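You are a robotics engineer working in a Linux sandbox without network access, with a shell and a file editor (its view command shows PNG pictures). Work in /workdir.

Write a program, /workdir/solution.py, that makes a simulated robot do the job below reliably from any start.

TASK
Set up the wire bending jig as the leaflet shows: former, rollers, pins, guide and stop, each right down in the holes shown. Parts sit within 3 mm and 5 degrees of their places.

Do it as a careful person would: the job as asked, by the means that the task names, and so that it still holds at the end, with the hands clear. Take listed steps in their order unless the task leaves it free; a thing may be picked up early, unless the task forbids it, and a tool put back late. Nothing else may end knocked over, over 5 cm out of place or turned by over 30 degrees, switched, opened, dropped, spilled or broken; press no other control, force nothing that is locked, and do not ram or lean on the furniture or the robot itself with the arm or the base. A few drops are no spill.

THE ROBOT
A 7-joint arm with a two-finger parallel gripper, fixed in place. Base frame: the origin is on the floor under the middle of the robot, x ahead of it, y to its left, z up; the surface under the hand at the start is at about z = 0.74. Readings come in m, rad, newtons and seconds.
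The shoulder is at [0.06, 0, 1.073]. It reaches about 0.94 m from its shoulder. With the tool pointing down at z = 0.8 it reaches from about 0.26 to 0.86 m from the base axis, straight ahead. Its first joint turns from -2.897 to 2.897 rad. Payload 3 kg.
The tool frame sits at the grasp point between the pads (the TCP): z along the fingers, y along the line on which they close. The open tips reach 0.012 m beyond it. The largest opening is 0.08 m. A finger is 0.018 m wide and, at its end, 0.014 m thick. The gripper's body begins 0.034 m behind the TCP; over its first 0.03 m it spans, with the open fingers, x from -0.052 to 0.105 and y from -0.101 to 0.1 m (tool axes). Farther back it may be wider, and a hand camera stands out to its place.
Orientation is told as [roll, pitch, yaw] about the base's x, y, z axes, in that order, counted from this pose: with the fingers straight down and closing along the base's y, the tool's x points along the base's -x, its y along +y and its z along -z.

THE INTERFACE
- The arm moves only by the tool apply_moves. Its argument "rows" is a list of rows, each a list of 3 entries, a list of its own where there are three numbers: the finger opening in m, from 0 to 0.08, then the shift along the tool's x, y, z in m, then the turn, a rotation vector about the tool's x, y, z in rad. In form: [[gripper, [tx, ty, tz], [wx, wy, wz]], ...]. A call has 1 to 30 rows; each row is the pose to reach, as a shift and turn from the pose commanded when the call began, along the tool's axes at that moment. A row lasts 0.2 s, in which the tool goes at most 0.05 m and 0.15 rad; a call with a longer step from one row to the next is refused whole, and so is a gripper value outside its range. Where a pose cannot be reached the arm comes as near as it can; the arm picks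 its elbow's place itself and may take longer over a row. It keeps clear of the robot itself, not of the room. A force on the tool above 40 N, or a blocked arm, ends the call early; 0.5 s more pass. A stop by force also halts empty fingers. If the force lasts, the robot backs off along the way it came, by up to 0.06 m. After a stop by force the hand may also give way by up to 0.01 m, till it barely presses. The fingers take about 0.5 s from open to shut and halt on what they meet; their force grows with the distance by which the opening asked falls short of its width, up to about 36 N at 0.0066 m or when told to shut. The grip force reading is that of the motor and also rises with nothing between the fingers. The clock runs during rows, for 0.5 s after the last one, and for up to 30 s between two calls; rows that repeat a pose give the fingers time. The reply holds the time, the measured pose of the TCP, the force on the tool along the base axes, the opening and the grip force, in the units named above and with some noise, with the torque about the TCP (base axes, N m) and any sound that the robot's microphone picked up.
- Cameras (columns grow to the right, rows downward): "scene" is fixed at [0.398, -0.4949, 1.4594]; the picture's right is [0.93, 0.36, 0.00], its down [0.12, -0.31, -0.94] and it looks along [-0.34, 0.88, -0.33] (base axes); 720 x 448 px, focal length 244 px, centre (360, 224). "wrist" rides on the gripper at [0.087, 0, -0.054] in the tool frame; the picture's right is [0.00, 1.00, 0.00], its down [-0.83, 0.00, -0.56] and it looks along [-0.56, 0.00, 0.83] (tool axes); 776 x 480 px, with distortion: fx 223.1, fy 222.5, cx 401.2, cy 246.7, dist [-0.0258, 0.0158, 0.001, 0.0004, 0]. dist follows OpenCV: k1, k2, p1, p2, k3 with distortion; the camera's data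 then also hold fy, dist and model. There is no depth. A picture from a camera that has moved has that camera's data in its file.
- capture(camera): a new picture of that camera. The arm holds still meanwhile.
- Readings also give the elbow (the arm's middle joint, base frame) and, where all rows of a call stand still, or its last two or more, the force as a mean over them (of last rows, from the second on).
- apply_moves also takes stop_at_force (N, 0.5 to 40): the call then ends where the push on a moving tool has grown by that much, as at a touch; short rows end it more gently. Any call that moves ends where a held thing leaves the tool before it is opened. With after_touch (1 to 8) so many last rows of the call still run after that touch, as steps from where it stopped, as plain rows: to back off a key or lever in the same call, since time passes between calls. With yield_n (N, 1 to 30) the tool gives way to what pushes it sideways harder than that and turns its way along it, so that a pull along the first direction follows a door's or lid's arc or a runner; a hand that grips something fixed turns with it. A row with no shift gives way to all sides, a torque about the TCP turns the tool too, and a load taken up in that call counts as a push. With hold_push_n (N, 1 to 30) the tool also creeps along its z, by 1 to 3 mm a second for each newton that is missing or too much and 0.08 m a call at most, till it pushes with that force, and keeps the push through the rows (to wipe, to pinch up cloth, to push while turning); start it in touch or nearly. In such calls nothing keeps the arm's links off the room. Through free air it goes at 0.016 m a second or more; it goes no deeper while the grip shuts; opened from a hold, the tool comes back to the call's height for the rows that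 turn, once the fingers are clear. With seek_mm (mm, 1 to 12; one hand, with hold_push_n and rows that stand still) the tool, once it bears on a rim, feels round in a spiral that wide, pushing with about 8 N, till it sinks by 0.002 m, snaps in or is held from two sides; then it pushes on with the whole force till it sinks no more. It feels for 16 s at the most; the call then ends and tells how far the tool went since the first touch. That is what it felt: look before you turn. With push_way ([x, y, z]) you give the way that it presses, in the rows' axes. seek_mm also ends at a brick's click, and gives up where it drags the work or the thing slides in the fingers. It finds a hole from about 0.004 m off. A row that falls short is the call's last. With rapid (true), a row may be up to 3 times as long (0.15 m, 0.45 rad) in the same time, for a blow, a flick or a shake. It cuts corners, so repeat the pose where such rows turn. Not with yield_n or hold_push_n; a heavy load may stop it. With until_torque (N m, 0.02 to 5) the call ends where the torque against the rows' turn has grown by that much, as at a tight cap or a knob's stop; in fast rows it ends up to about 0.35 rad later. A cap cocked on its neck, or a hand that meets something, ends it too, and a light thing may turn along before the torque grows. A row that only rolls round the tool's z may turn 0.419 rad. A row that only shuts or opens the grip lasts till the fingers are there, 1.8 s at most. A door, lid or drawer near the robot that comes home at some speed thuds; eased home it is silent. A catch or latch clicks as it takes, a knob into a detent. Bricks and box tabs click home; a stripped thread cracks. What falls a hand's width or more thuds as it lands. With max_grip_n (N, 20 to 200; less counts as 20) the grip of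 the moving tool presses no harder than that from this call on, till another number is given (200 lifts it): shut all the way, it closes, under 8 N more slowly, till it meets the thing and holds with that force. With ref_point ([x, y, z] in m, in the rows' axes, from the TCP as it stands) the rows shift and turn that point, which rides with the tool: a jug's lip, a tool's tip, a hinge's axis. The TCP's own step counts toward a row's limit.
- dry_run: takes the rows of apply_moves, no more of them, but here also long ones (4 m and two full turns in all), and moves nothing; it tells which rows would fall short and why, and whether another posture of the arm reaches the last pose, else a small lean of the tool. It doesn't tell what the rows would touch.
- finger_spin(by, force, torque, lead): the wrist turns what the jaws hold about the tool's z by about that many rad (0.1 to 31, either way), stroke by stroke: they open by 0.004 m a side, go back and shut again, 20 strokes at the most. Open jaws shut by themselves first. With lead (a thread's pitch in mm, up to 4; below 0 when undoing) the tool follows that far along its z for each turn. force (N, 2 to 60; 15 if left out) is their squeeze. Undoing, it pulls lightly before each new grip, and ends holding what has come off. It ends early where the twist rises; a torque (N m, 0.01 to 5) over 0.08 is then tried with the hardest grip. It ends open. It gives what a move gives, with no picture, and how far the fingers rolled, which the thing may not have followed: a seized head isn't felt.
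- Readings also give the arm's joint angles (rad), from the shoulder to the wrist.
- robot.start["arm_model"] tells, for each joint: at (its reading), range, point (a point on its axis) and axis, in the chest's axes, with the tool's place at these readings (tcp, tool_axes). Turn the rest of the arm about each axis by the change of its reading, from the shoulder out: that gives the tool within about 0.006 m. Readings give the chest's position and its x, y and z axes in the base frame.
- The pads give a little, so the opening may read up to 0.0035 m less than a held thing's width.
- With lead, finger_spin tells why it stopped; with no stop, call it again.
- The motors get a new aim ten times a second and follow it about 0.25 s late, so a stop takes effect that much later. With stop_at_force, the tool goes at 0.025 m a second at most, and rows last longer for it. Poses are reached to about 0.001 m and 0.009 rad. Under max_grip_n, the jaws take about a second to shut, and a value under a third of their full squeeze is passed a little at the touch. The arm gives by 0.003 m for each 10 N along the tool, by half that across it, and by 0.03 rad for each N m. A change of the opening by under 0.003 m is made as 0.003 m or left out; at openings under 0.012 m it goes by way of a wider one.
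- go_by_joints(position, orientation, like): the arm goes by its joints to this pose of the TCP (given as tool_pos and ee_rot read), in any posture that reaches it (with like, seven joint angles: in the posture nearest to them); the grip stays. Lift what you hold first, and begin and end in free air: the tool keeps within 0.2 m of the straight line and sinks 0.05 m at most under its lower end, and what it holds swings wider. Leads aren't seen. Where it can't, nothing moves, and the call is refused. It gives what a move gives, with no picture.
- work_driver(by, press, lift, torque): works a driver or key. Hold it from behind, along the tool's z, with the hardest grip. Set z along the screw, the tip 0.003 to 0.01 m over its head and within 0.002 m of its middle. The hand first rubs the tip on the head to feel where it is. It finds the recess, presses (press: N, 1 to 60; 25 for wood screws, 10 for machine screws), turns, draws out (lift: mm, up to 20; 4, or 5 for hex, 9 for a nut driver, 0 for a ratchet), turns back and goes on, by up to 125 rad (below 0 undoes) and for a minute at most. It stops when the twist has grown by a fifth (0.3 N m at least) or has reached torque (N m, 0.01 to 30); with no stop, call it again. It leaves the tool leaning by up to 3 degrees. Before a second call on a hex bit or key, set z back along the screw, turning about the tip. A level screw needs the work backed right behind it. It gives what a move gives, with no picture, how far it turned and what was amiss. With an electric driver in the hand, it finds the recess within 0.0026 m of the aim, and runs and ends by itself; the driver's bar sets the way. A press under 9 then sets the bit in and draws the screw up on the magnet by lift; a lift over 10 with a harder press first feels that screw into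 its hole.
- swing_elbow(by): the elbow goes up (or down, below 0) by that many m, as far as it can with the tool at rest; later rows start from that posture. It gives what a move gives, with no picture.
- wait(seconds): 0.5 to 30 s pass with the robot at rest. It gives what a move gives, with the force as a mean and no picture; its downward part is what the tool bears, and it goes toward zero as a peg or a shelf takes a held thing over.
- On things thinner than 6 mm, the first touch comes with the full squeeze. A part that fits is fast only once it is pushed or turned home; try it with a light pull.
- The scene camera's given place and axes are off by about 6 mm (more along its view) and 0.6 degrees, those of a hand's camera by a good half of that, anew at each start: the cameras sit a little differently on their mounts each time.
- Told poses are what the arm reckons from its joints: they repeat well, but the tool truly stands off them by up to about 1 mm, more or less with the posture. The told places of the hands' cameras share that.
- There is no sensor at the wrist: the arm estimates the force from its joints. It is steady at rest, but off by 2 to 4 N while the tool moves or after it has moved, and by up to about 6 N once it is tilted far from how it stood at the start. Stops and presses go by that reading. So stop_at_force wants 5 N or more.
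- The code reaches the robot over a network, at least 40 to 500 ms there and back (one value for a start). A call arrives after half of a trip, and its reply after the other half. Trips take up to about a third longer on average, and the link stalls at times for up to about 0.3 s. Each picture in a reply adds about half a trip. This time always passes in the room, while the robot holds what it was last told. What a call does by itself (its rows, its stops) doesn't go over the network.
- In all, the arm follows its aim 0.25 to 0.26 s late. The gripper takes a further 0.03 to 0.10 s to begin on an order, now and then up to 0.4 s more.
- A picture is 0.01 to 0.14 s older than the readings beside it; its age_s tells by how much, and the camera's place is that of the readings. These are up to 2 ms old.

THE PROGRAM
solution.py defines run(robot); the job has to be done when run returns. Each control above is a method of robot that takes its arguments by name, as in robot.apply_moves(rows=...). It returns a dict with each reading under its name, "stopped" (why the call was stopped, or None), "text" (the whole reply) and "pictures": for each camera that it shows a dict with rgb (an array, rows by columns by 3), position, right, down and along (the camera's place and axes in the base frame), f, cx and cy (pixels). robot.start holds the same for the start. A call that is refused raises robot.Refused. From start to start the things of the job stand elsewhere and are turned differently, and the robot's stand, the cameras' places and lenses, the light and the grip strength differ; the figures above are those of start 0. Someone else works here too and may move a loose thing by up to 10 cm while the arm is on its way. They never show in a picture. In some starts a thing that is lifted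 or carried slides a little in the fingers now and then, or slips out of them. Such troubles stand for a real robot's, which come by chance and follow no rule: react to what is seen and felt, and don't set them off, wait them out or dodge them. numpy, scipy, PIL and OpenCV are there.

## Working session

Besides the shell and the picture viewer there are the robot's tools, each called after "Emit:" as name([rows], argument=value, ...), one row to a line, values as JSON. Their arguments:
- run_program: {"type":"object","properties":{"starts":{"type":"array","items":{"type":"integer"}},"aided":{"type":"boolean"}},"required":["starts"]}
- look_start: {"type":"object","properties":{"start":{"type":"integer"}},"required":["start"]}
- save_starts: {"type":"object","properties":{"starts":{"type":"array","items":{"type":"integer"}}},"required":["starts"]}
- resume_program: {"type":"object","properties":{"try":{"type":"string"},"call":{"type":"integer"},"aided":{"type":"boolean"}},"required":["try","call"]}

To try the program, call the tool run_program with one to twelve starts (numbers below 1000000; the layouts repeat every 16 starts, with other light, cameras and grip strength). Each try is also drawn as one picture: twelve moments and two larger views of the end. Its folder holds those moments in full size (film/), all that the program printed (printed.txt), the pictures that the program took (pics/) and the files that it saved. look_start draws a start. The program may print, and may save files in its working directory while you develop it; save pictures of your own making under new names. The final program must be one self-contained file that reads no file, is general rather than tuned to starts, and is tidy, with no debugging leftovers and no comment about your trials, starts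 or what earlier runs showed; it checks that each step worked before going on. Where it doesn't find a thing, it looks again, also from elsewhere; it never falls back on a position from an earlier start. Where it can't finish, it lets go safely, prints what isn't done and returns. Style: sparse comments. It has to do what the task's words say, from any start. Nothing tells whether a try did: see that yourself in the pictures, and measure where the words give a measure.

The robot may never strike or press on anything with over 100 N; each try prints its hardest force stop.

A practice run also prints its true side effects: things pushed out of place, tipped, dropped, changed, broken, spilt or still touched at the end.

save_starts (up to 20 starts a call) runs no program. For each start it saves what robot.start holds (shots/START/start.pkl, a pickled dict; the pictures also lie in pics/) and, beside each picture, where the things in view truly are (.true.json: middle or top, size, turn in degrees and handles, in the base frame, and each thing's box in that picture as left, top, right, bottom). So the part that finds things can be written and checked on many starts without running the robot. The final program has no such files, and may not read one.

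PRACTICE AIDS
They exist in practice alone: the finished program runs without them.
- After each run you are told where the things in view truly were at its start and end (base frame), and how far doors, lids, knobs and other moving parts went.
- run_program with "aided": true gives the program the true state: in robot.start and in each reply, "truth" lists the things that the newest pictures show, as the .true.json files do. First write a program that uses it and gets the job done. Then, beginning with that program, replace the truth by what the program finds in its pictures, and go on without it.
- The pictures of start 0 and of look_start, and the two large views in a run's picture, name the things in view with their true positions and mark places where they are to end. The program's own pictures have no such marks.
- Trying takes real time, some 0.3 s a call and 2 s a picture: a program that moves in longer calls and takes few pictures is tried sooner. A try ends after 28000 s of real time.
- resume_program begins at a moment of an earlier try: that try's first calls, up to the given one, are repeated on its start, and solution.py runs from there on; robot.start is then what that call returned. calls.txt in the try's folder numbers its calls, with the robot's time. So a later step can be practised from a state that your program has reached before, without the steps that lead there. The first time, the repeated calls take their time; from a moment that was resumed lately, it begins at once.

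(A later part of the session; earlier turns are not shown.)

```bash
cd /workdir && cat dev/src/30_plate.py dev/src/40_parts.py
```

```text
# ---------------------------------------------------------------- the plate

PITCH = 25 * MM
HOLE_RADIUS = 5 * MM
PLATE_THICKNESS = 20.5 * MM
BENCH_GUESS = 0.74
HALF_TURN = pose(rot_z(math.pi))
HOLES = np.array([[(column - 4) * PITCH, (2 - row) * PITCH, 0] for column in range(9) for row in range(5)])
PAINTED_BOW = np.array([[-93, 6, 0], [-93, -6, 0], [-90, 14, 0], [-90, -14, 0], [-62, 34, 0], [-62, -34, 0],
                        [-83, 25, 0], [-83, -25, 0], [-38, 34, 0], [-38, -34, 0]]) * MM


def level_grid(low, high, step, height):
    xs, ys = np.arange(low[0], high[0], step), np.arange(low[1], high[1], step)
    return np.stack(np.meshgrid(xs, ys, [height], indexing="ij"), -1)[:, :, 0]


def dark_spots(view, height):
    """Hole-sized dark spots on the level at that height."""
    eye = view.frame[:3, 3]
    step = 1.25 * MM
    grid = level_grid(eye[:2] - 0.55, eye[:2] + 0.55, step, height)
    uv = view.project(grid)
    grey = np.log(sample(view.image, uv).mean(-1) + 8)
    seen = cv2.erode(view.lookup(view.free, uv), disc(6))
    smooth = cv2.GaussianBlur(grey, (0, 0), 1.2)
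    depth = (cv2.morphologyEx(smooth, cv2.MORPH_CLOSE, disc(6)) - smooth) * seen
    depth = cv2.GaussianBlur(depth, (0, 0), 1.5)
    peaks = (depth == cv2.dilate(depth, disc(7))) & (depth > 0.15)
    return grid[peaks]


def find_plate(view):
    """The plate's frame as this one picture shows it, or None if too few holes bear it out."""
    height = BENCH_GUESS + PLATE_THICKNESS
    spots = dark_spots(view, height)[:, :2]
    gaps = np.linalg.norm(spots[:, None] - spots[None], axis=-1)
    near = np.abs(gaps - PITCH) < 3.5 * MM
    cells = np.stack(np.meshgrid(range(-8, 9), range(-8, 9), indexing="ij"), -1)
    best, most = None, 25
    for seed in np.argsort(-near.sum(1))[:40]:
        if near[seed].sum() < 3:
            break
        ways = spots[near[seed]] - spots[seed]
        yaw = np.angle(np.exp(4j * np.arctan2(ways[:, 1], ways[:, 0])).sum()) / 4
        affine = np.vstack([PITCH * rot_z(yaw)[:2, :2].T, spots[seed]])
        for reach in (1.5, 2.5, 4.5, 8.5):
            steps = (spots - affine[2]) @ np.linalg.pinv(affine[:2])
            whole = np.rint(steps).astype(int)
            good = (np.abs(steps - whole).max(1) < 0.16) & (np.abs(steps).max(1) < reach)
            design = np.column_stack([whole[good], np.ones(good.sum())])
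            if np.linalg.matrix_rank(design) == 3:
                affine = np.linalg.lstsq(design, spots[good], rcond=None)[0]
        if np.abs(np.linalg.svd(affine[:2])[1] / PITCH - 1).max() > 0.15:
            continue
        places = np.insert(cells @ affine[:2] + affine[2], 2, height, axis=-1)
        worth = -0.3 * view.shows(places)
        worth[tuple(whole[good].T + 8)] = 1
        for way, size in zip(affine, ((9, 5), (5, 9))):
            counts = ndimage.convolve(worth, np.ones(size), mode="constant")
            if counts.max() > most:
                best, most = pose(rot_z(math.atan2(way[1], way[0])), places.reshape(-1, 3)[counts.argmax()]), counts.max()
    return best


def measure_holes(view, plate):
    """Which holes show clearly in the view, and the pixels of their middles."""
    centres = moved(plate, HOLES)
    angles = np.arange(24) * math.pi / 12
    ways = np.column_stack([np.cos(angles), np.sin(angles), 0 * angles])
    grey = view.image.mean(-1)
    radii = np.arange(2, 8.1, 0.25) * MM
    for _ in range(3):
        profile = sample(grey, view.project(centres[:, None, None] + ways[:, None] * radii[:, None]))
        slope = ndimage.gaussian_filter1d(profile, 2, axis=-1, order=1, mode="nearest")
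        weight = np.maximum(slope - 0.5 * slope.max(-1, keepdims=True), 0) + 1e-9
        edge = (weight * radii).sum(-1) / weight.sum(-1)
        outside, inside = profile[..., -3:].mean(-1), profile[..., :3].mean(-1)
        level = np.median(outside, -1, keepdims=True)
        usable = (outside > 1.2 * inside + 2) & (np.abs(profile.max(-1) / (level + 1) - 1) < 0.3)
        design = np.column_stack([ways[:, :2], np.ones(len(ways))])
        trust = usable + 1e-6
        for _ in range(4):
            normal = np.einsum("ha,ai,aj->hij", trust, design, design)
            fit = np.linalg.solve(normal, np.einsum("ha,ai,ha->hi", trust, design, edge)[..., None])[..., 0]
            miss = edge - fit @ design.T
            trust = usable / (1 + (miss / (0.3 * MM)) ** 2) + 1e-6
        centres = centres + np.column_stack([np.clip(fit[:, :2], -2 * MM, 2 * MM), np.zeros(len(fit))])
    clear = ((usable & (np.abs(miss) < 0.5 * MM)).sum(1) >= 17) & (np.abs(fit[:, 2] - HOLE_RADIUS) < 0.9 * MM)
    clear &= view.shows(centres[:, None] + 7 * MM * ways[::3]).all(1)
    return np.flatnonzero(clear), view.project(centres[clear])


def calibrate(views, guesses, mount, height, height_doubt):
    """Fits the camera's mounting error and the plate's frame to the holes; guesses are that frame in each view."""
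    def frame_of(values):
        return pose(rot_z(values[3]), values[:3])

    def misses(values):
        offset = pose(rot(values[7:10]), values[4:7])
        holes = moved(frame_of(values), HOLES)
        out = [[(values[2] - height) / height_doubt], values[4:7] / (4 * MM), values[7:10] / 0.008, values[10:] / wobble]
        for view, (which, uv), nudge in zip(views, seen, values[10:].reshape(-1, 6)):
            frame = view.told @ offset @ pose(rot(nudge[3:]), nudge[:3])
            out.append((view.project(holes[which], frame) - uv).ravel() / 0.25)
        return np.concatenate(out)

    plate = guesses[0]
    guesses = [min(T, T @ HALF_TURN, key=lambda option: apart(option, plate)[1]) for T in guesses]
    wobble = np.tile([0.25 * MM] * 3 + [0.001] * 3, len(views))
    values = np.concatenate([plate[:3, 3], [math.atan2(plate[1, 0], plate[0, 0])], mount.error, 0 * wobble])
    for loss in ("linear", "soft_l1"):
        seen = [measure_holes(view, guess) for view, guess in zip(views, guesses)]
        dbg('holes', [len(which) for which, _ in seen])  #D
        if sum(len(which) >= 12 for which, _ in seen) < 3:
            raise Retry("too few of the plate's holes are in view")
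        fit = least_squares(misses, values, loss=loss, f_scale=2, x_scale=MM)
        values, plate = fit.x, frame_of(fit.x)
        guesses = [plate] * len(views)
        mount.settle(values[4:10])
    if np.median(np.abs(fit.fun)) > 2:
        raise Retry("the pictures of the plate do not agree")
    paint = [0.0, 0.0]
    for view in views:
        for k, frame in enumerate((plate, plate @ HALF_TURN)):
            points = moved(frame, PAINTED_BOW)[:, None] + np.array([[0, 0, 0], [4, 4, 0], [-4, -4, 0]]) * MM
            grey = np.log(sample(view.image, view.project(points)).mean(-1) + 8)
            paint[k] += ((grey[:, 0] - grey[:, 1:].max(1)) * view.shows(points).all(1)).clip(0, 0.5).sum()
    return plate if paint[0] >= paint[1] else plate @ HALF_TURN


def align(view, plate):
    """Corrects the view's place by the holes that it shows."""
    def misses(values):
        frame = told @ pose(rot(values[3:]), values[:3])
        return np.concatenate([(view.project(holes, frame) - uv).ravel() / 0.25, values[:3] / (0.5 * MM), values[3:] / 0.002])

    told = view.frame
    which, uv = measure_holes(view, plate)
    holes = moved(plate, HOLES[which])
    if len(which) >= 6:
        values = least_squares(misses, np.zeros(6), loss="soft_l1", f_scale=2, x_scale=MM).x
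        view.nudge = pose(rot(values[3:]), values[:3])
    dbg('align', len(which), view.nudge[:3, 3] * 1000, rotvec(view.nudge[:3, :3]))  #D


def learn_colours(views, plate, mount):
    """Takes the plate as grey, and what mostly lies round it as the bench's colour."""
    def median(points):
        return np.median(np.concatenate([chroma(sample(view.image, view.project(points)))[view.shows(points)]
                                         for view in views]), 0)

    around = level_grid([-0.15, -0.15], [0.15, 0.1], 5 * MM, -PLATE_THICKNESS).reshape(-1, 3)
    around = around[(np.abs(around[:, 0]) > 0.135) | (np.abs(around[:, 1]) > 0.09)]
    mount.grey = median(moved(plate, HOLES + [PITCH / 2, PITCH / 2, 0]))
    mount.bench = median(moved(plate, around)) - mount.grey


# ---------------------------------------------------------------- the parts

PEG_LENGTH = 13.5 * MM
PEG_RADIUS = 4.4 * MM


def circle(radius, x=0.0, sides=32):
    angles = np.arange(sides) * 2 * math.pi / sides
    return np.column_stack([x + radius * np.cos(angles), radius * np.sin(angles)])


def oblong(x0, x1, half):
    return np.array([[x0, -half], [x1, -half], [x1, half], [x0, half]], float)


class Piece:
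    """A convex outline (mm) drawn out between two heights over the part's underside."""

    def __init__(self, outline, bottom, top, colour):
        self.outline, self.bottom, self.top, self.colour = outline * MM, bottom * MM, top * MM, colour
        self.corners = np.vstack([np.column_stack([self.outline, np.full(len(outline), z)])
                                  for z in (self.bottom, self.top)])
        edges = np.roll(self.outline, -1, 0) - self.outline
        self.normals = unit(edges[:, ::-1] * [1, -1])
        self.offsets = (self.normals * self.outline).sum(1)

    def distance(self, points):
        side = (points[..., :2] @ self.normals.T - self.offsets).max(-1)
        return np.maximum(side, np.maximum(self.bottom - points[..., 2], points[..., 2] - self.top))

    def boxes(self):
        """Boxes that together enclose the piece."""
        low, high = self.outline.min(0), self.outline.max(0)
        if np.ptp(self.offsets) > 0.1 * MM:
            return [box_between([*low, self.bottom], [*high, self.top], spare=2 * MM)]
        radius = self.offsets[0]
        return [box_between([-radius, -0.58 * radius, self.bottom], [radius, 0.58 * radius, self.top],
                            pose(rot_z(k * math.pi / 3), [*(low + high) / 2, 0]), 2 * MM) for k in range(3)]

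    def skin(self, step):
        ring = np.vstack([a + np.outer(np.linspace(0, 1, math.ceil(np.linalg.norm(b - a) / step), False), b - a)
                          for a, b in zip(self.outline, np.roll(self.outline, -1, 0))])
        flat = level_grid(self.outline.min(0), self.outline.max(0), step, 0).reshape(-1, 3)
        flat = flat[(flat[:, :2] @ self.normals.T < self.offsets).all(1)]
        heights = np.linspace(self.bottom, self.top, math.ceil((self.top - self.bottom) / step) + 1)
        return np.vstack([np.column_stack([ring, np.full(len(ring), z)]) for z in heights]
                         + [flat + self.bottom * UP, flat + self.top * UP])


class Kind:
    def __init__(self, name, colour, pieces, pegs, symmetry, places):
        self.name, self.colour, self.symmetry = name, colour, symmetry
        self.pegs = np.array([[x * MM, 0, 0] for x in pegs])
        self.pieces = pieces + [Piece(circle(PEG_RADIUS / MM, x, 12), -PEG_LENGTH / MM, 0, "steel") for x in pegs]
        self.places = [pose(rot_z(math.radians(turn)), [u * MM, v * MM, 0]) for u, v, turn in places]
        self.painted = np.vstack([piece.corners for piece in pieces if piece.colour == colour])
        self.corners = np.vstack([piece.corners for piece in self.pieces])
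        self.middle = (self.painted.min(0) + self.painted.max(0)) / 2
        self.radius = np.linalg.norm(self.painted - self.middle, axis=1).max()
        self.top = self.corners[:, 2].max()
        self.boxes = [box for piece in self.pieces for box in piece.boxes()]
        self.skin = np.vstack([piece.skin(3.5 * MM) for piece in self.pieces])

    def distance(self, points):
        return np.min([piece.distance(points) for piece in self.pieces], 0)

    def alike(self, T, step=15):
        """The poses in which the part looks the same."""
        angles = {"round": range(0, 360, step), "twofold": (0, 180), "none": (0,)}[self.symmetry]
        return [T @ pose(rot_z(math.radians(angle))) for angle in angles]

    def nearest_alike(self, T, near):
        if self.symmetry == "round":
            return pose(turn_onto(near[:3, 2], T[:3, 2]) @ near[:3, :3], T[:3, 3])
        return min(self.alike(T), key=lambda option: apart(option, near)[1])


BOW = np.array([[-30.5, 0], [-29.8, -7.5], [-28, -14.5], [-25.2, -21], [-21.7, -26.3], [-18, -30.3], [-15, -31.9],
                [-12, -32.3], [21.8, -32.3]])

# Places: along the plate, across it (mm from its middle hole) and the turn, as the leaflet's top view shows them.
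FORMER = Kind("former", "orange", [Piece(np.vstack([BOW, BOW[:0:-1] * [1, -1]]), 0.4, 12.6, "orange"),
                                   Piece(circle(10.8), 12.6, 34, "black")], (-12.5, 12.5), "none", [(-62.5, 0, 0)])
ROLLER = Kind("roller", "brass", [Piece(circle(15.3), 0.2, 14.4, "brass"), Piece(circle(7.85), 14.4, 34.2, "brass")],
              (0,), "round", [(-25, 50, 0), (-25, -50, 0)])
PIN = Kind("pin", "green", [Piece(circle(7.3), -0.3, 34.3, "green")], (0,), "round", [(25, 25, 0), (25, -25, 0)])
GUIDE = Kind("guide", "blue", [Piece(oblong(-21.7, 21.7, 9.6), -0.4, 4, "blue"),
                               Piece(oblong(-21.7, -3.2, 9.6), 4, 28.8, "blue"),
                               Piece(oblong(3.2, 21.7, 9.6), 4, 28.8, "blue")],
             (-12.5, 12.5), "twofold", [(75, 37.5, 90)])
STOP = Kind("stop", "red", [Piece(oblong(-21.7, 21.7, 9.6), 0, 28.8, "red")],
            (-12.5, 12.5), "twofold", [(100, -37.5, 90)])
KINDS = [FORMER, ROLLER, PIN, GUIDE, STOP]
```

```bash
cd /workdir && cat dev/src/45_fit.py dev/src/50_scene.py
```

```text
# ---------------------------------------------------------------- fitting a part to pictures

def outlines(kind, T, view):
    """Each piece's outline in the picture as (piece, points, pixels), the farthest piece first."""
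    eye = moved(inverse(T), view.frame[:3, 3])[2]
    out = []
    for piece in sorted(kind.pieces, key=lambda piece: -max(piece.bottom - eye, eye - piece.top, 0)):
        points = moved(T, piece.corners)
        uv = view.project(points)
        hull = cv2.convexHull(uv.astype(np.float32), returnPoints=False)[:, 0]
        out.append((piece, points[hull], uv[hull]))
    return out


def depth_inside(polygon, uv):
    normals = unit((np.roll(polygon, -1, 0) - polygon)[:, ::-1] * [1, -1])
    return ((normals * polygon).sum(1) - uv @ normals.T).min(-1)


def unhidden(view, points, blockers):
    seen = view.shows(points)
    eye = view.frame[:3, 3]
    for box in blockers:
        seen &= ~box.cuts(eye, points + 1.5 * MM * unit(eye - points), -0.3 * MM)
    return seen


def contour(kind, T, view, blockers, spacing=2.0):
    """Points on the edge of the part's coloured area, their pixels and outward normals."""
    shapes = outlines(kind, T, view)
    found = []
    for k, (piece, points, uv) in enumerate(shapes):
        if piece.colour == "steel" or len(uv) < 3:
            continue
        edges = np.roll(uv, -1, 0) - uv
        lengths = np.linalg.norm(edges, axis=1) + 1e-9
        ends = np.cumsum(lengths)
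        at = np.arange(spacing / 2, ends[-1], spacing)
        side = np.searchsorted(ends, at)
        share = (1 - (ends[side] - at) / lengths[side])[:, None]
        spots = points[side] + share * (np.roll(points, -1, 0) - points)[side]
        pixels = view.project(spots)
        normals = unit(edges[side, ::-1] * [1, -1])
        own = piece.colour == kind.colour
        keep = np.ones(len(spots), bool)
        for j, (other, _, polygon) in enumerate(shapes):
            if j == k or len(polygon) < 3:
                continue
            if own and (other.colour == kind.colour or j > k):
                keep &= depth_inside(polygon, pixels + 3 * normals) < -0.5
                keep &= depth_inside(polygon, pixels) < -0.5
            elif not own and other.colour == kind.colour:
                keep &= (depth_inside(polygon, pixels + 3 * normals) > 1) & (j < k)
        found.append((spots[keep], pixels[keep], normals[keep] * (1 if own else -1)))
    if not found:
        return np.zeros((0, 3)), np.zeros((0, 2)), np.zeros((0, 2))
    spots, pixels, normals = (np.vstack(column) for column in zip(*found))
    keep = unhidden(view, spots, blockers)
    return spots[keep], pixels[keep], normals[keep]


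def find_edges(kind, view, pixels, normals, reach):
    """How far along each normal the colour's edge truly lies (pixels), and how clear it is."""
    steps = np.arange(-2 * (reach + 4), 2 * (reach + 4) + 1) / 2
    lines = pixels[:, None] + normals[:, None] * steps[:, None]
    known = view.lookup(view.free, lines) > 0
    level = sample(view.colour(kind.colour), lines) / 255.0
    fall = -ndimage.correlate1d(level, np.sign(np.arange(-6, 7)) / 6, axis=1, mode="nearest")
    fall *= ndimage.minimum_filter1d(known, 9, axis=1) & (np.abs(steps) <= reach)
    best = (fall * (1 - 0.3 * (steps / reach) ** 2)).argmax(1)
    clear = ramp(fall[np.arange(len(best)), best], 0.25, 0.6)
    if reach > 3:
        return steps[best], clear
    slope = ndimage.gaussian_filter1d(sample(view.image, lines), 1.2, axis=1, order=1, mode="nearest")
    slope = np.linalg.norm(slope, axis=-1)
    at = steps[best]
    for width in (1.5, 1.2):
        weight = slope ** 3 * np.exp(-0.5 * ((steps - at[:, None]) / width) ** 2) + 1e-9
        at = (weight * steps).sum(1) / weight.sum(1)
    return at, clear * ramp(np.abs(at - steps[best]), 2.5, 1.5)


def refine(kind, T, views, blockers, reaches=(8, 5, 3, 3), prior=None):
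    """Moves the part until its outline lies on the pictures' edges.

    prior is (pose, weights): a pose to stay near and a 6 x 6 matrix that weighs its shift and turn.
    Gives the pose and the share of the outline that found its edge."""
    agree = 0.0
    for reach in reaches:
        centre = moved(T, kind.middle)
        rows, misses, weights = [], [], []
        for view in views:
            spots, pixels, normals = contour(kind, T, view, blockers)
            if len(spots):
                miss, clear = find_edges(kind, view, pixels, normals, reach)
                nudged = view.project(spots[:, None] + np.eye(3) * 1e-4) - pixels[:, None]
                pull = (nudged * normals[:, None]).sum(-1) / 1e-4
                rows.append(np.hstack([pull, np.cross(spots - centre, pull)]))
                misses.append(miss)
                weights.append(clear)
        if not rows:
            return T, 0.0
        rows, misses, weights = np.vstack(rows), np.concatenate(misses), np.concatenate(weights)
        stiff, pulled = np.diag([1e5] * 3 + [30.0] * 3), np.zeros(6)
        if prior is not None:
            near = kind.nearest_alike(prior[0], T)
            gap = np.concatenate([moved(near, kind.middle) - centre, rotvec(near[:3, :3] @ T[:3, :3].T)])
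            stiff, pulled = stiff + prior[1], prior[1] @ gap
        step = np.zeros(6)
        for scale in (reach, reach / 2, max(0.4, reach / 6), max(0.4, reach / 6)):
            trust = weights / (1 + ((misses - rows @ step) / scale) ** 2)
            step = np.linalg.solve((rows.T * trust) @ rows + stiff, (rows.T * trust) @ misses + pulled)
        turn = rot(step[3:])
        T = pose(turn @ T[:3, :3], centre + step[:3] + turn @ (T[:3, 3] - centre))
        agree = np.mean((weights > 0.3) & (np.abs(misses - rows @ step) < 1.0))
    return T, agree


def overlap(kind, T, view, blockers):
    """Pixel counts: foreseen in the part's colour, of those truly so, and of that colour just outside."""
    shapes = outlines(kind, T, view)
    corners = np.vstack([uv for _, _, uv in shapes])
    low = np.maximum(corners.min(0) - 8, 0).astype(int)
    high = np.minimum(corners.max(0) + 9, view.rgb.shape[1::-1]).astype(int)
    if (high - low < 3).any():
        return np.zeros(3)
    window = np.s_[low[1]:high[1], low[0]:high[0]]
    own = np.zeros(high[::-1] - low[::-1], np.uint8)
    for piece, _, uv in shapes:
        cv2.fillConvexPoly(own, np.rint((uv - low) * 16).astype(np.int32), int(piece.colour == kind.colour), shift=4)
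    known = view.free[window] > 0
    for other in KINDS:
        if other is not kind and {other, kind} != {FORMER, STOP}:
            known &= cv2.dilate(view.colour(other.colour)[window], disc(1)) < 160
    if blockers:
        points = moved(T, kind.skin)
        hidden = np.zeros_like(own)
        for u, v in view.project(points[~unhidden(view, points, blockers)]) - low:
            cv2.circle(hidden, (int(u), int(v)), 3, 1, -1)
    colour = view.colour(kind.colour)[window] / 255.0
    if blockers:
        known &= (hidden == 0) | (colour > 0.5)
    inside = known & (cv2.erode(own, disc(1)) > 0)
    outside = known & (cv2.dilate(own, disc(6)) > 0) & (cv2.dilate(own, disc(1)) == 0)
    return np.array([inside.sum(), colour[inside].sum(), colour[outside].sum()])


def match(kind, T, views, blockers):
    """How well the part's foreseen area and the area of its colour agree, from 0 to 1."""
    foreseen, found, spilt = np.sum([overlap(kind, T, view, blockers) for view in views], 0)
    return found / (foreseen + spilt + 20)


def peg_evidence(kind, T, views, blockers):
    """Above 0 where something stands out at the pegs' places, below 0 where nothing does."""
    total = 0.0
    for view in views:
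        bodies = [(piece, uv) for piece, _, uv in outlines(kind, T, view) if piece.colour != "steel" and len(uv) > 2]
        eye = view.frame[:3, 3]
        behind = moved(inverse(T), eye)[2] > 0
        for peg in kind.pegs:
            axis = moved(T, peg - np.outer([3, 5, 7, 9], UP) * MM)
            across = unit(np.cross(T[:3, 2], axis - eye))
            points = axis[:, None] + across[:, None] * np.array([-7, -6, -3, -1.5, 0, 1.5, 3, 6, 7])[:, None] * MM
            uv = view.project(points)
            seen = unhidden(view, points, blockers).all(1)
            for _, polygon in bodies if behind else []:
                seen &= (depth_inside(polygon, uv) < -1).all(1)
            colour = np.log(sample(view.image, uv) + 10)
            flanks = np.stack([colour[:, :2].mean(1), colour[:, -2:].mean(1)], 1)
            change = colour[:, 2:-2, None] - flanks[:, None]
            shading = change.mean(-1, keepdims=True)
            contrast = (np.abs(shading[..., 0]) + 4 * np.abs(change - shading).max(-1)).min(-1).mean(-1)
            total += (np.minimum(contrast, 0.7) - 0.3)[seen].sum()
    return total / (4 * len(kind.pegs) * len(views))


def trial_turns(kind):
    if kind.symmetry == "round":
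        heights = np.linspace(1, -1, 300)
        return np.array([rot_z(2.39996 * k) @ rot_y(math.acos(z)) for k, z in enumerate(heights)])
    return np.concatenate([Rotation.random(5000, random_state=0).as_matrix(),
                           [rot_z(math.radians(a)) @ rot_x(b * math.pi / 2) for a in range(0, 360, 10) for b in (0, 1)]])


def first_guesses(kind, centre, views, count):
    """Poses whose extent in sixteen directions of each picture fits the coloured patch at that place."""
    angles = np.arange(16) * math.pi / 8
    ways = np.column_stack([np.cos(angles), np.sin(angles)])
    pulls, extents = [], []
    for view in views:
        pixel = view.project(centre)
        slope = (view.project(centre + np.eye(3) * MM) - pixel) / MM
        size = np.linalg.norm(slope, 2)
        rows, columns = np.nonzero((view.colour(kind.colour) > 128) & (view.free > 0))
        spots = np.column_stack([columns, rows])
        spots = spots[np.linalg.norm(spots - pixel, axis=1) < size * (kind.radius + 10 * MM)]
        if len(spots) < 12:
            continue
        patch = np.zeros(np.ptp(spots, axis=0) + 1, np.uint8)
        index = tuple((spots - spots.min(0)).T)
        patch[index] = 1
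        groups = cv2.connectedComponents(cv2.dilate(patch, disc(2)))[1][index]
        closeness = np.exp(-(np.linalg.norm(spots - pixel, axis=1) / (0.6 * size * kind.radius)) ** 2)
        spots = spots[groups == np.bincount(groups, closeness).argmax()]
        reach = (spots - pixel) @ ways.T
        whole = view.lookup(view.free, spots[reach.argmax(0)] + 3 * ways) > 0
        pulls.append((ways @ slope.T)[whole] / size)
        extents.append((reach.max(0) + 0.5)[whole] / size)
    if not pulls:
        return []
    pulls, extents = np.vstack(pulls), np.concatenate(extents)
    turns = trial_turns(kind)
    corners = (kind.painted - kind.middle).astype(np.float32)
    gaps = np.vstack([extents - ((pulls @ some).astype(np.float32) @ corners.T).max(-1)
                      for some in np.array_split(turns, 20)])
    shifts = gaps @ pulls @ np.linalg.inv(pulls.T @ pulls + 0.02 * np.eye(3))
    cost = np.abs(gaps - shifts @ pulls.T).mean(1)
    guesses = []
    for k in np.argsort(cost)[:400]:
        T = pose(turns[k], centre + shifts[k] - turns[k] @ kind.middle)
        if all(apart(kind.nearest_alike(T, other), other)[1] > 0.5 for other in guesses):
            guesses.append(T)
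            if len(guesses) == count:
                break
    return guesses


def upended(kind, T):
    return T @ pose(None, kind.middle) @ pose(rot_x(math.pi)) @ pose(None, -kind.middle)


def trust(kind, T, axes, pivot, shifts, turns, sags=()):
    """A prior for refine: the part is at T, give or take shifts along the axes (mm), turns about the pivot, and sags."""
    lever = np.eye(6)
    lever[:3, 3:] = np.cross(moved(T, kind.middle) - pivot, np.eye(3))
    spread = lever @ np.kron(np.eye(2), axes) @ np.diag([*np.array(shifts) * MM, *turns])
    doubt = spread @ spread.T
    for sag in sags:
        doubt[:3, :3] += np.outer(sag, sag)
    return T, np.linalg.inv(doubt)


def levelled(kind, T):
    """The pose set flat, if the part nearly rests on one of its faces."""
    up, centre = T[2, :3], moved(T, kind.middle)
    faces = [unit(up * [1, 1, 0]), UP, -UP] if kind.symmetry == "round" else [*np.eye(3), *-np.eye(3)]
    face = max(faces, key=lambda face: face @ up)
    if face @ up < math.cos(math.radians(7)):
        return None
    return pose(turn_onto(T[:3, :3] @ face, UP), centre) @ pose(None, -centre) @ T


def locate(kind, centre, views, blockers, scene, hints=(), count=8):
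    """The part's likeliest pose near that place, and how well the pictures and the floor bear it out."""
    def rate(T, agree):
        points = moved(T, kind.skin)
        solid = points[(kind.skin[:, 2] >= 0) | (tilt_of(T) > 0.5)]
        sunk = max(scene.level - points[:, 2].min(), *(box.depth(solid).max() for box in scene.blocks)) - 2.5 * MM
        afloat = (points[:, 2] - scene.floor(points)).min() - 3 * MM
        buried = max([box.holds(points, -2 * MM).mean() for box in scene.leaflets] + [0])
        fit = match(kind, T, views, blockers) - 25 * max(sunk, afloat, 0) - 2 * buried - 0.8 * max(0.45 - agree, 0)
        return fit + 0.15 * peg_evidence(kind, T, views, blockers), fit, T

    rough = [refine(kind, T, views, blockers, (8, 5, 4))[0]
             for T in list(hints) + first_guesses(kind, centre, views, count)]
    rough += [upended(kind, T) for T in rough if kind is not ROLLER]
    ranked = sorted((rate(T, 1) for T in rough), key=lambda entry: -entry[0])
    fine = [rate(*refine(kind, T, views, blockers, (4, 3, 3, 3))) for _, _, T in ranked[:3]]
    if not fine:
        return None, 0.0
    _, fit, T = max(fine, key=lambda entry: entry[0])
    flat = levelled(kind, T)
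    if flat is not None:
        prior = trust(kind, flat, np.eye(3), moved(flat, kind.middle), (3, 3, 3), (1e-4, 1e-4, 0.1))
        T = refine(kind, flat, views, blockers, (4, 3, 3), prior)[0]
    return T, fit


# ---------------------------------------------------------------- the bench and what stands on it

RACK_SIZE = np.array([210, 90, 18]) * MM
TRAY_HEIGHT = 27 * MM
LEAFLET_LEAN = math.radians(30)
LEAFLET_LENGTH = 0.31
LEAFLET_WIDTH = 0.42
CELL = 3 * MM
WORK_AREA = [0.24, -0.9], [1.08, 0.9]


def shares(views, points, blockers=()):
    """For each material, the share of the views of a point that show it there, and how many views those are."""
    flat = points.reshape(-1, 3)
    counts = np.zeros((len(MATERIALS), len(flat)), np.float32)
    for view in views:
        eye = view.frame[:3, 3]
        steep = np.flatnonzero(np.hypot(*(flat - eye)[:, :2].T) < 2.5 * (eye[2] - flat[:, 2]))
        for box in blockers:
            steep = steep[~box.cuts(eye, flat[steep])]
        counts[view.lookup(view.labels, view.project(flat[steep])), steep] += 1
    counts = counts.reshape(len(MATERIALS), *points.shape[:-1])
    seen = counts[1:].sum(0)
    return dict(zip(MATERIALS, counts / np.maximum(seen, 1))), seen


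def patches(mask, least_area, opening=0):
    mask = cv2.morphologyEx(mask.astype(np.uint8), cv2.MORPH_OPEN, disc(opening))
    count, labels, stats, _ = cv2.connectedComponentsWithStats(mask)
    return [labels == k for k in range(1, count) if stats[k, cv2.CC_STAT_AREA] * CELL ** 2 >= least_area]


def box_round(points, bottom, top, grow=0.0):
    middle, size, degrees = cv2.minAreaRect((points[:, :2] / MM).astype(np.float32))
    half = np.array(size) * MM / 2 + grow
    return box_between([*-half, bottom], [*half, top], pose(rot_z(math.radians(degrees)), [*np.array(middle) * MM, 0]))


def leaflets_on(grid, patch, level):
    """The slabs that leaflets fill, from the straight edges on which they stand toward the robot."""
    columns = np.flatnonzero(patch.any(0))
    edge = grid[patch.argmax(0)[columns], columns]
    while len(edge) * CELL > 0.1:
        pairs = edge[np.random.default_rng(0).integers(len(edge), size=(600, 2))]
        normals = unit(np.cross(pairs[:, 0] - pairs[:, 1], UP))
        near = np.abs(np.einsum("nij,nj->ni", edge - pairs[:, :1], normals)) < 1.5 * CELL
        near &= np.abs(edge[:, 1] - pairs[:, :, 1].mean(1, keepdims=True)) < LEAFLET_WIDTH / 2 + 5 * CELL
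        near &= np.abs(normals[:, :1]) > 0.8
        foot = edge[near[near.sum(1).argmax()]]
        if len(foot) * CELL < 0.1:
            return
        slope, offset = np.polyfit(foot[:, 1], foot[:, 0], 1)
        frame = pose(rot_z(-math.atan(slope)), [offset - CELL / 2, 0, level])
        along = moved(inverse(frame), foot)[:, 1]
        unseen = np.clip(LEAFLET_WIDTH - np.ptp(along), CELL, 8 * CELL)
        yield box_between([0, along.min() - unseen, 0], [0.17, along.max() + unseen, LEAFLET_LENGTH],
                          frame @ pose(rot_y(LEAFLET_LEAN)))
        edge = edge[(edge[:, 1] < foot[:, 1].min()) | (edge[:, 1] > foot[:, 1].max())]


class Scene:
    """What stands on the bench besides the parts, as boxes."""

    def __init__(self, plate, views):
        self.plate, self.views, self.level = plate, views, plate[2, 3] - PLATE_THICKNESS
        self.bench = box_between([0, -2, self.level - 0.5], [2, 2, self.level])
        self.grid = level_grid(*WORK_AREA, CELL, self.level + 3 * MM)
        self.share, seen = shares(views, self.grid)
        self.bare = (self.share["bench"] > 0.6) & (seen >= 2)
        self.covered = (self.share["bench"] < 0.15) & (seen >= 2)
        near, far = np.flatnonzero(self.bare.sum(1) > 10)[[0, -1]]
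        self.covered[:near + 5] = False
        self.wall = box_between([self.grid[far, 0, 0], -2, 0], [2, 2, 2])
        self.blocks = [box_mm([-126, -76, -21], [126, 76, 0], 0, plate)] + self.racks()
        self.trays = [box_round(self.grid[patch], self.level, self.level + TRAY_HEIGHT, CELL)
                      for patch in patches(self.covered & (self.share["red"] > 0.8), 0.008, 9)]
        self.covered &= ~self.blocks[0].lies_under(self.grid, 25 * MM)
        self.leaflets = [slab for patch in patches(self.covered & (self.share["paper"] > 0.4), 0.008, 1)
                         for slab in leaflets_on(self.grid, patch, self.level)]
        self.blockers = self.blocks + self.leaflets
        for box in self.blockers + self.trays + [self.wall]:
            self.covered &= ~box.holds(self.grid, 12 * MM)
        self.things = []

    def racks(self):
        """Rack-sized boxes laid over the wooden patches so that they cover no bench."""
        tops = level_grid(*WORK_AREA, CELL, self.level + RACK_SIZE[2])
        share, seen = shares(self.views, tops)
        worth = np.where(seen >= 3, share["wood"] - 5 * share["bench"], 0).astype(np.float32)
        face = level_grid(-RACK_SIZE / 2 + CELL / 2, RACK_SIZE / 2, CELL, 0).reshape(-1, 3)
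        searches = [((0, math.pi / 2), level_grid([-0.07, -0.006], [0.071, 0.007], CELL, 0)),
                    (np.linspace(-0.04, 0.04, 9), level_grid([-0.003, -0.003], [0.0035, 0.0035], MM, 0))]

        def score(frame):
            return sample(worth, (moved(frame, face) - tops[0, 0])[:, 1::-1] / CELL).mean()

        found = []
        for patch in sorted(patches(worth > 0.5, 0.004, 2), key=np.sum, reverse=True):
            frame = box_round(tops[patch], self.level, self.level + RACK_SIZE[2]).frame
            for turns, slides in searches:
                frame = max((frame @ pose(rot_z(turn)) @ pose(None, slide)
                             for turn in turns for slide in slides.reshape(-1, 3)), key=score)
            if score(frame) > 0.4:
                found.append(Box(frame, RACK_SIZE / 2 + [MM, MM, 0]))
                worth[found[-1].lies_under(tops)] = -5
        return found

    def find_things(self, parts):
        """Boxes over all other footprints, as high as the views show no bare bench through them."""
        left = self.covered.copy()
        for part in parts:
            away = np.linalg.norm(self.grid - part.centre, axis=-1) - part.kind.radius
            left &= (away > 15 * MM) & ((away > 70 * MM) | (self.share[part.kind.colour] < 0.2))
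        heights = np.arange(0, 0.25, 5 * MM)
        open_bench = [cv2.erode((view.labels == MATERIALS.index("bench")).astype(np.uint8), disc(5))
                      for view in self.views]
        self.things = []
        for patch in patches(cv2.morphologyEx(left.astype(np.uint8), cv2.MORPH_CLOSE, disc(2)), 4e-4, 2):
            foot = self.grid[patch]
            if np.ptp(foot, axis=0).max() < 0.4:
                columns = foot[::max(1, len(foot) // 200), None] + heights[:, None] * UP
                through = sum(view.lookup(mask, view.project(columns)) for view, mask in zip(self.views, open_bench))
                height = np.percentile((np.cumsum(through > 0, 1) == 0).sum(1), 95) * 5 * MM
                self.things.append(box_round(foot, self.level, self.level + 1.5 * height + 15 * MM, 2 * CELL))

    def floor(self, points):
        heights = np.full(points.shape[:-1], self.level)
        for box in self.blocks:
            heights[box.lies_under(points)] = box.top
        return heights


class Part:
    def __init__(self, kind, T):
        self.kind, self.T = kind, T

    @property
    def centre(self):
        return moved(self.T, self.kind.middle)

    @property
    def boxes(self):
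        return [box.placed(self.T) for box in self.kind.boxes]


def sightings(scene, views, kinds):
    """For each kind, the places where the views agree on its colour."""
    step = 4 * MM
    grid = level_grid(*WORK_AREA, step, scene.level)
    points = grid[:, :, None] + np.arange(6, 60, 8)[:, None] * MM * UP
    probe, _ = shares(views, points[::2, ::2, 1::2])
    tinted = (np.max([probe[kind.colour] for kind in kinds], (0, 3)) > 0.25).astype(np.uint8)
    tinted = cv2.dilate(cv2.resize(tinted, grid.shape[1::-1], interpolation=cv2.INTER_NEAREST), disc(3))
    points = points[tinted > 0].reshape(-1, 3)
    for box in scene.blockers:
        points = points[~box.holds(points, 3 * MM)]
    share, seen = shares(views, points, scene.blockers)
    empty = share["bench"] + share["wood"] + share["paper"]
    for kind in kinds:
        good = (share[kind.colour] > 0.5) & (empty < 0.25) & (share[kind.colour] * seen > 1.9)
        for tray in scene.trays if kind is STOP else []:
            good &= ~tray.lies_under(points, 8 * MM)
        spots, weights = points[good], share[kind.colour][good] ** 4
        while len(spots):
            tree = cKDTree(spots)
            some = spots[::1 + len(spots) // 300]
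            middle = some[np.argmax([weights[group].sum() for group in tree.query_ball_point(some, kind.radius)])]
            for _ in range(3):
                group = tree.query_ball_point(middle, kind.radius + step)
                middle = np.average(spots[group], 0, weights[group])
            if (spots[group, 2] - scene.floor(spots[group])).min() < 24 * MM:
                yield kind, middle
            rest = np.linalg.norm(spots - middle, axis=1) > kind.radius + 2 * step
            spots, weights = spots[rest], weights[rest]


def stands_alone(kind, centre, views):
    """Whether the colour ends round that place, as it does not on a larger thing."""
    ring = np.column_stack([circle(1.3 * kind.radius + 3 * MM), np.zeros(32)])
    return np.mean([view.lookup(view.colour(kind.colour), view.project(centre + ring @ view.frame[:3, :3].T))
                    for view in views]) < 0.25 * 255


def find_parts(scene, views, kinds):
    """All that may be a part, with its fit, the likeliest first."""
    found = []
    for kind, centre in sightings(scene, views, kinds):
        near = best_views(views, centre, scene.blockers)
        if len(near) >= 2 and stands_alone(kind, centre, near):
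            T, fit = locate(kind, centre, near, scene.blockers, scene, count=4)
            dbg('   sight', kind.name, centre, 'fit %.2f' % fit)  #D
            at_the_jig = max(box.depth(centre) for box in scene.blocks) > -0.18
            if fit > (0.15 if at_the_jig else 0.6):
                found.append((Part(kind, T), fit))
    return sorted(found, key=lambda entry: -entry[1])


def best_views(views, point, blockers, count=4):
    """Near views of that point from sides that differ."""
    around = point + 12 * MM * np.vstack([np.eye(3), -np.eye(3)])
    left = [view for view in views if view.shows(around).all() and unhidden(view, around, blockers).mean() > 0.6]
    chosen = []
    while left and len(chosen) < count:
        def worth(view):
            way = view.frame[:3, 3] - point
            novelty = min([np.linalg.norm(unit(way) - unit(other.frame[:3, 3] - point)) for other in chosen] + [0.6])
            return (novelty + 0.05) / np.linalg.norm(way) ** 1.5
        chosen.append(max(left, key=worth))
        left.remove(chosen[-1])
    return chosen
```

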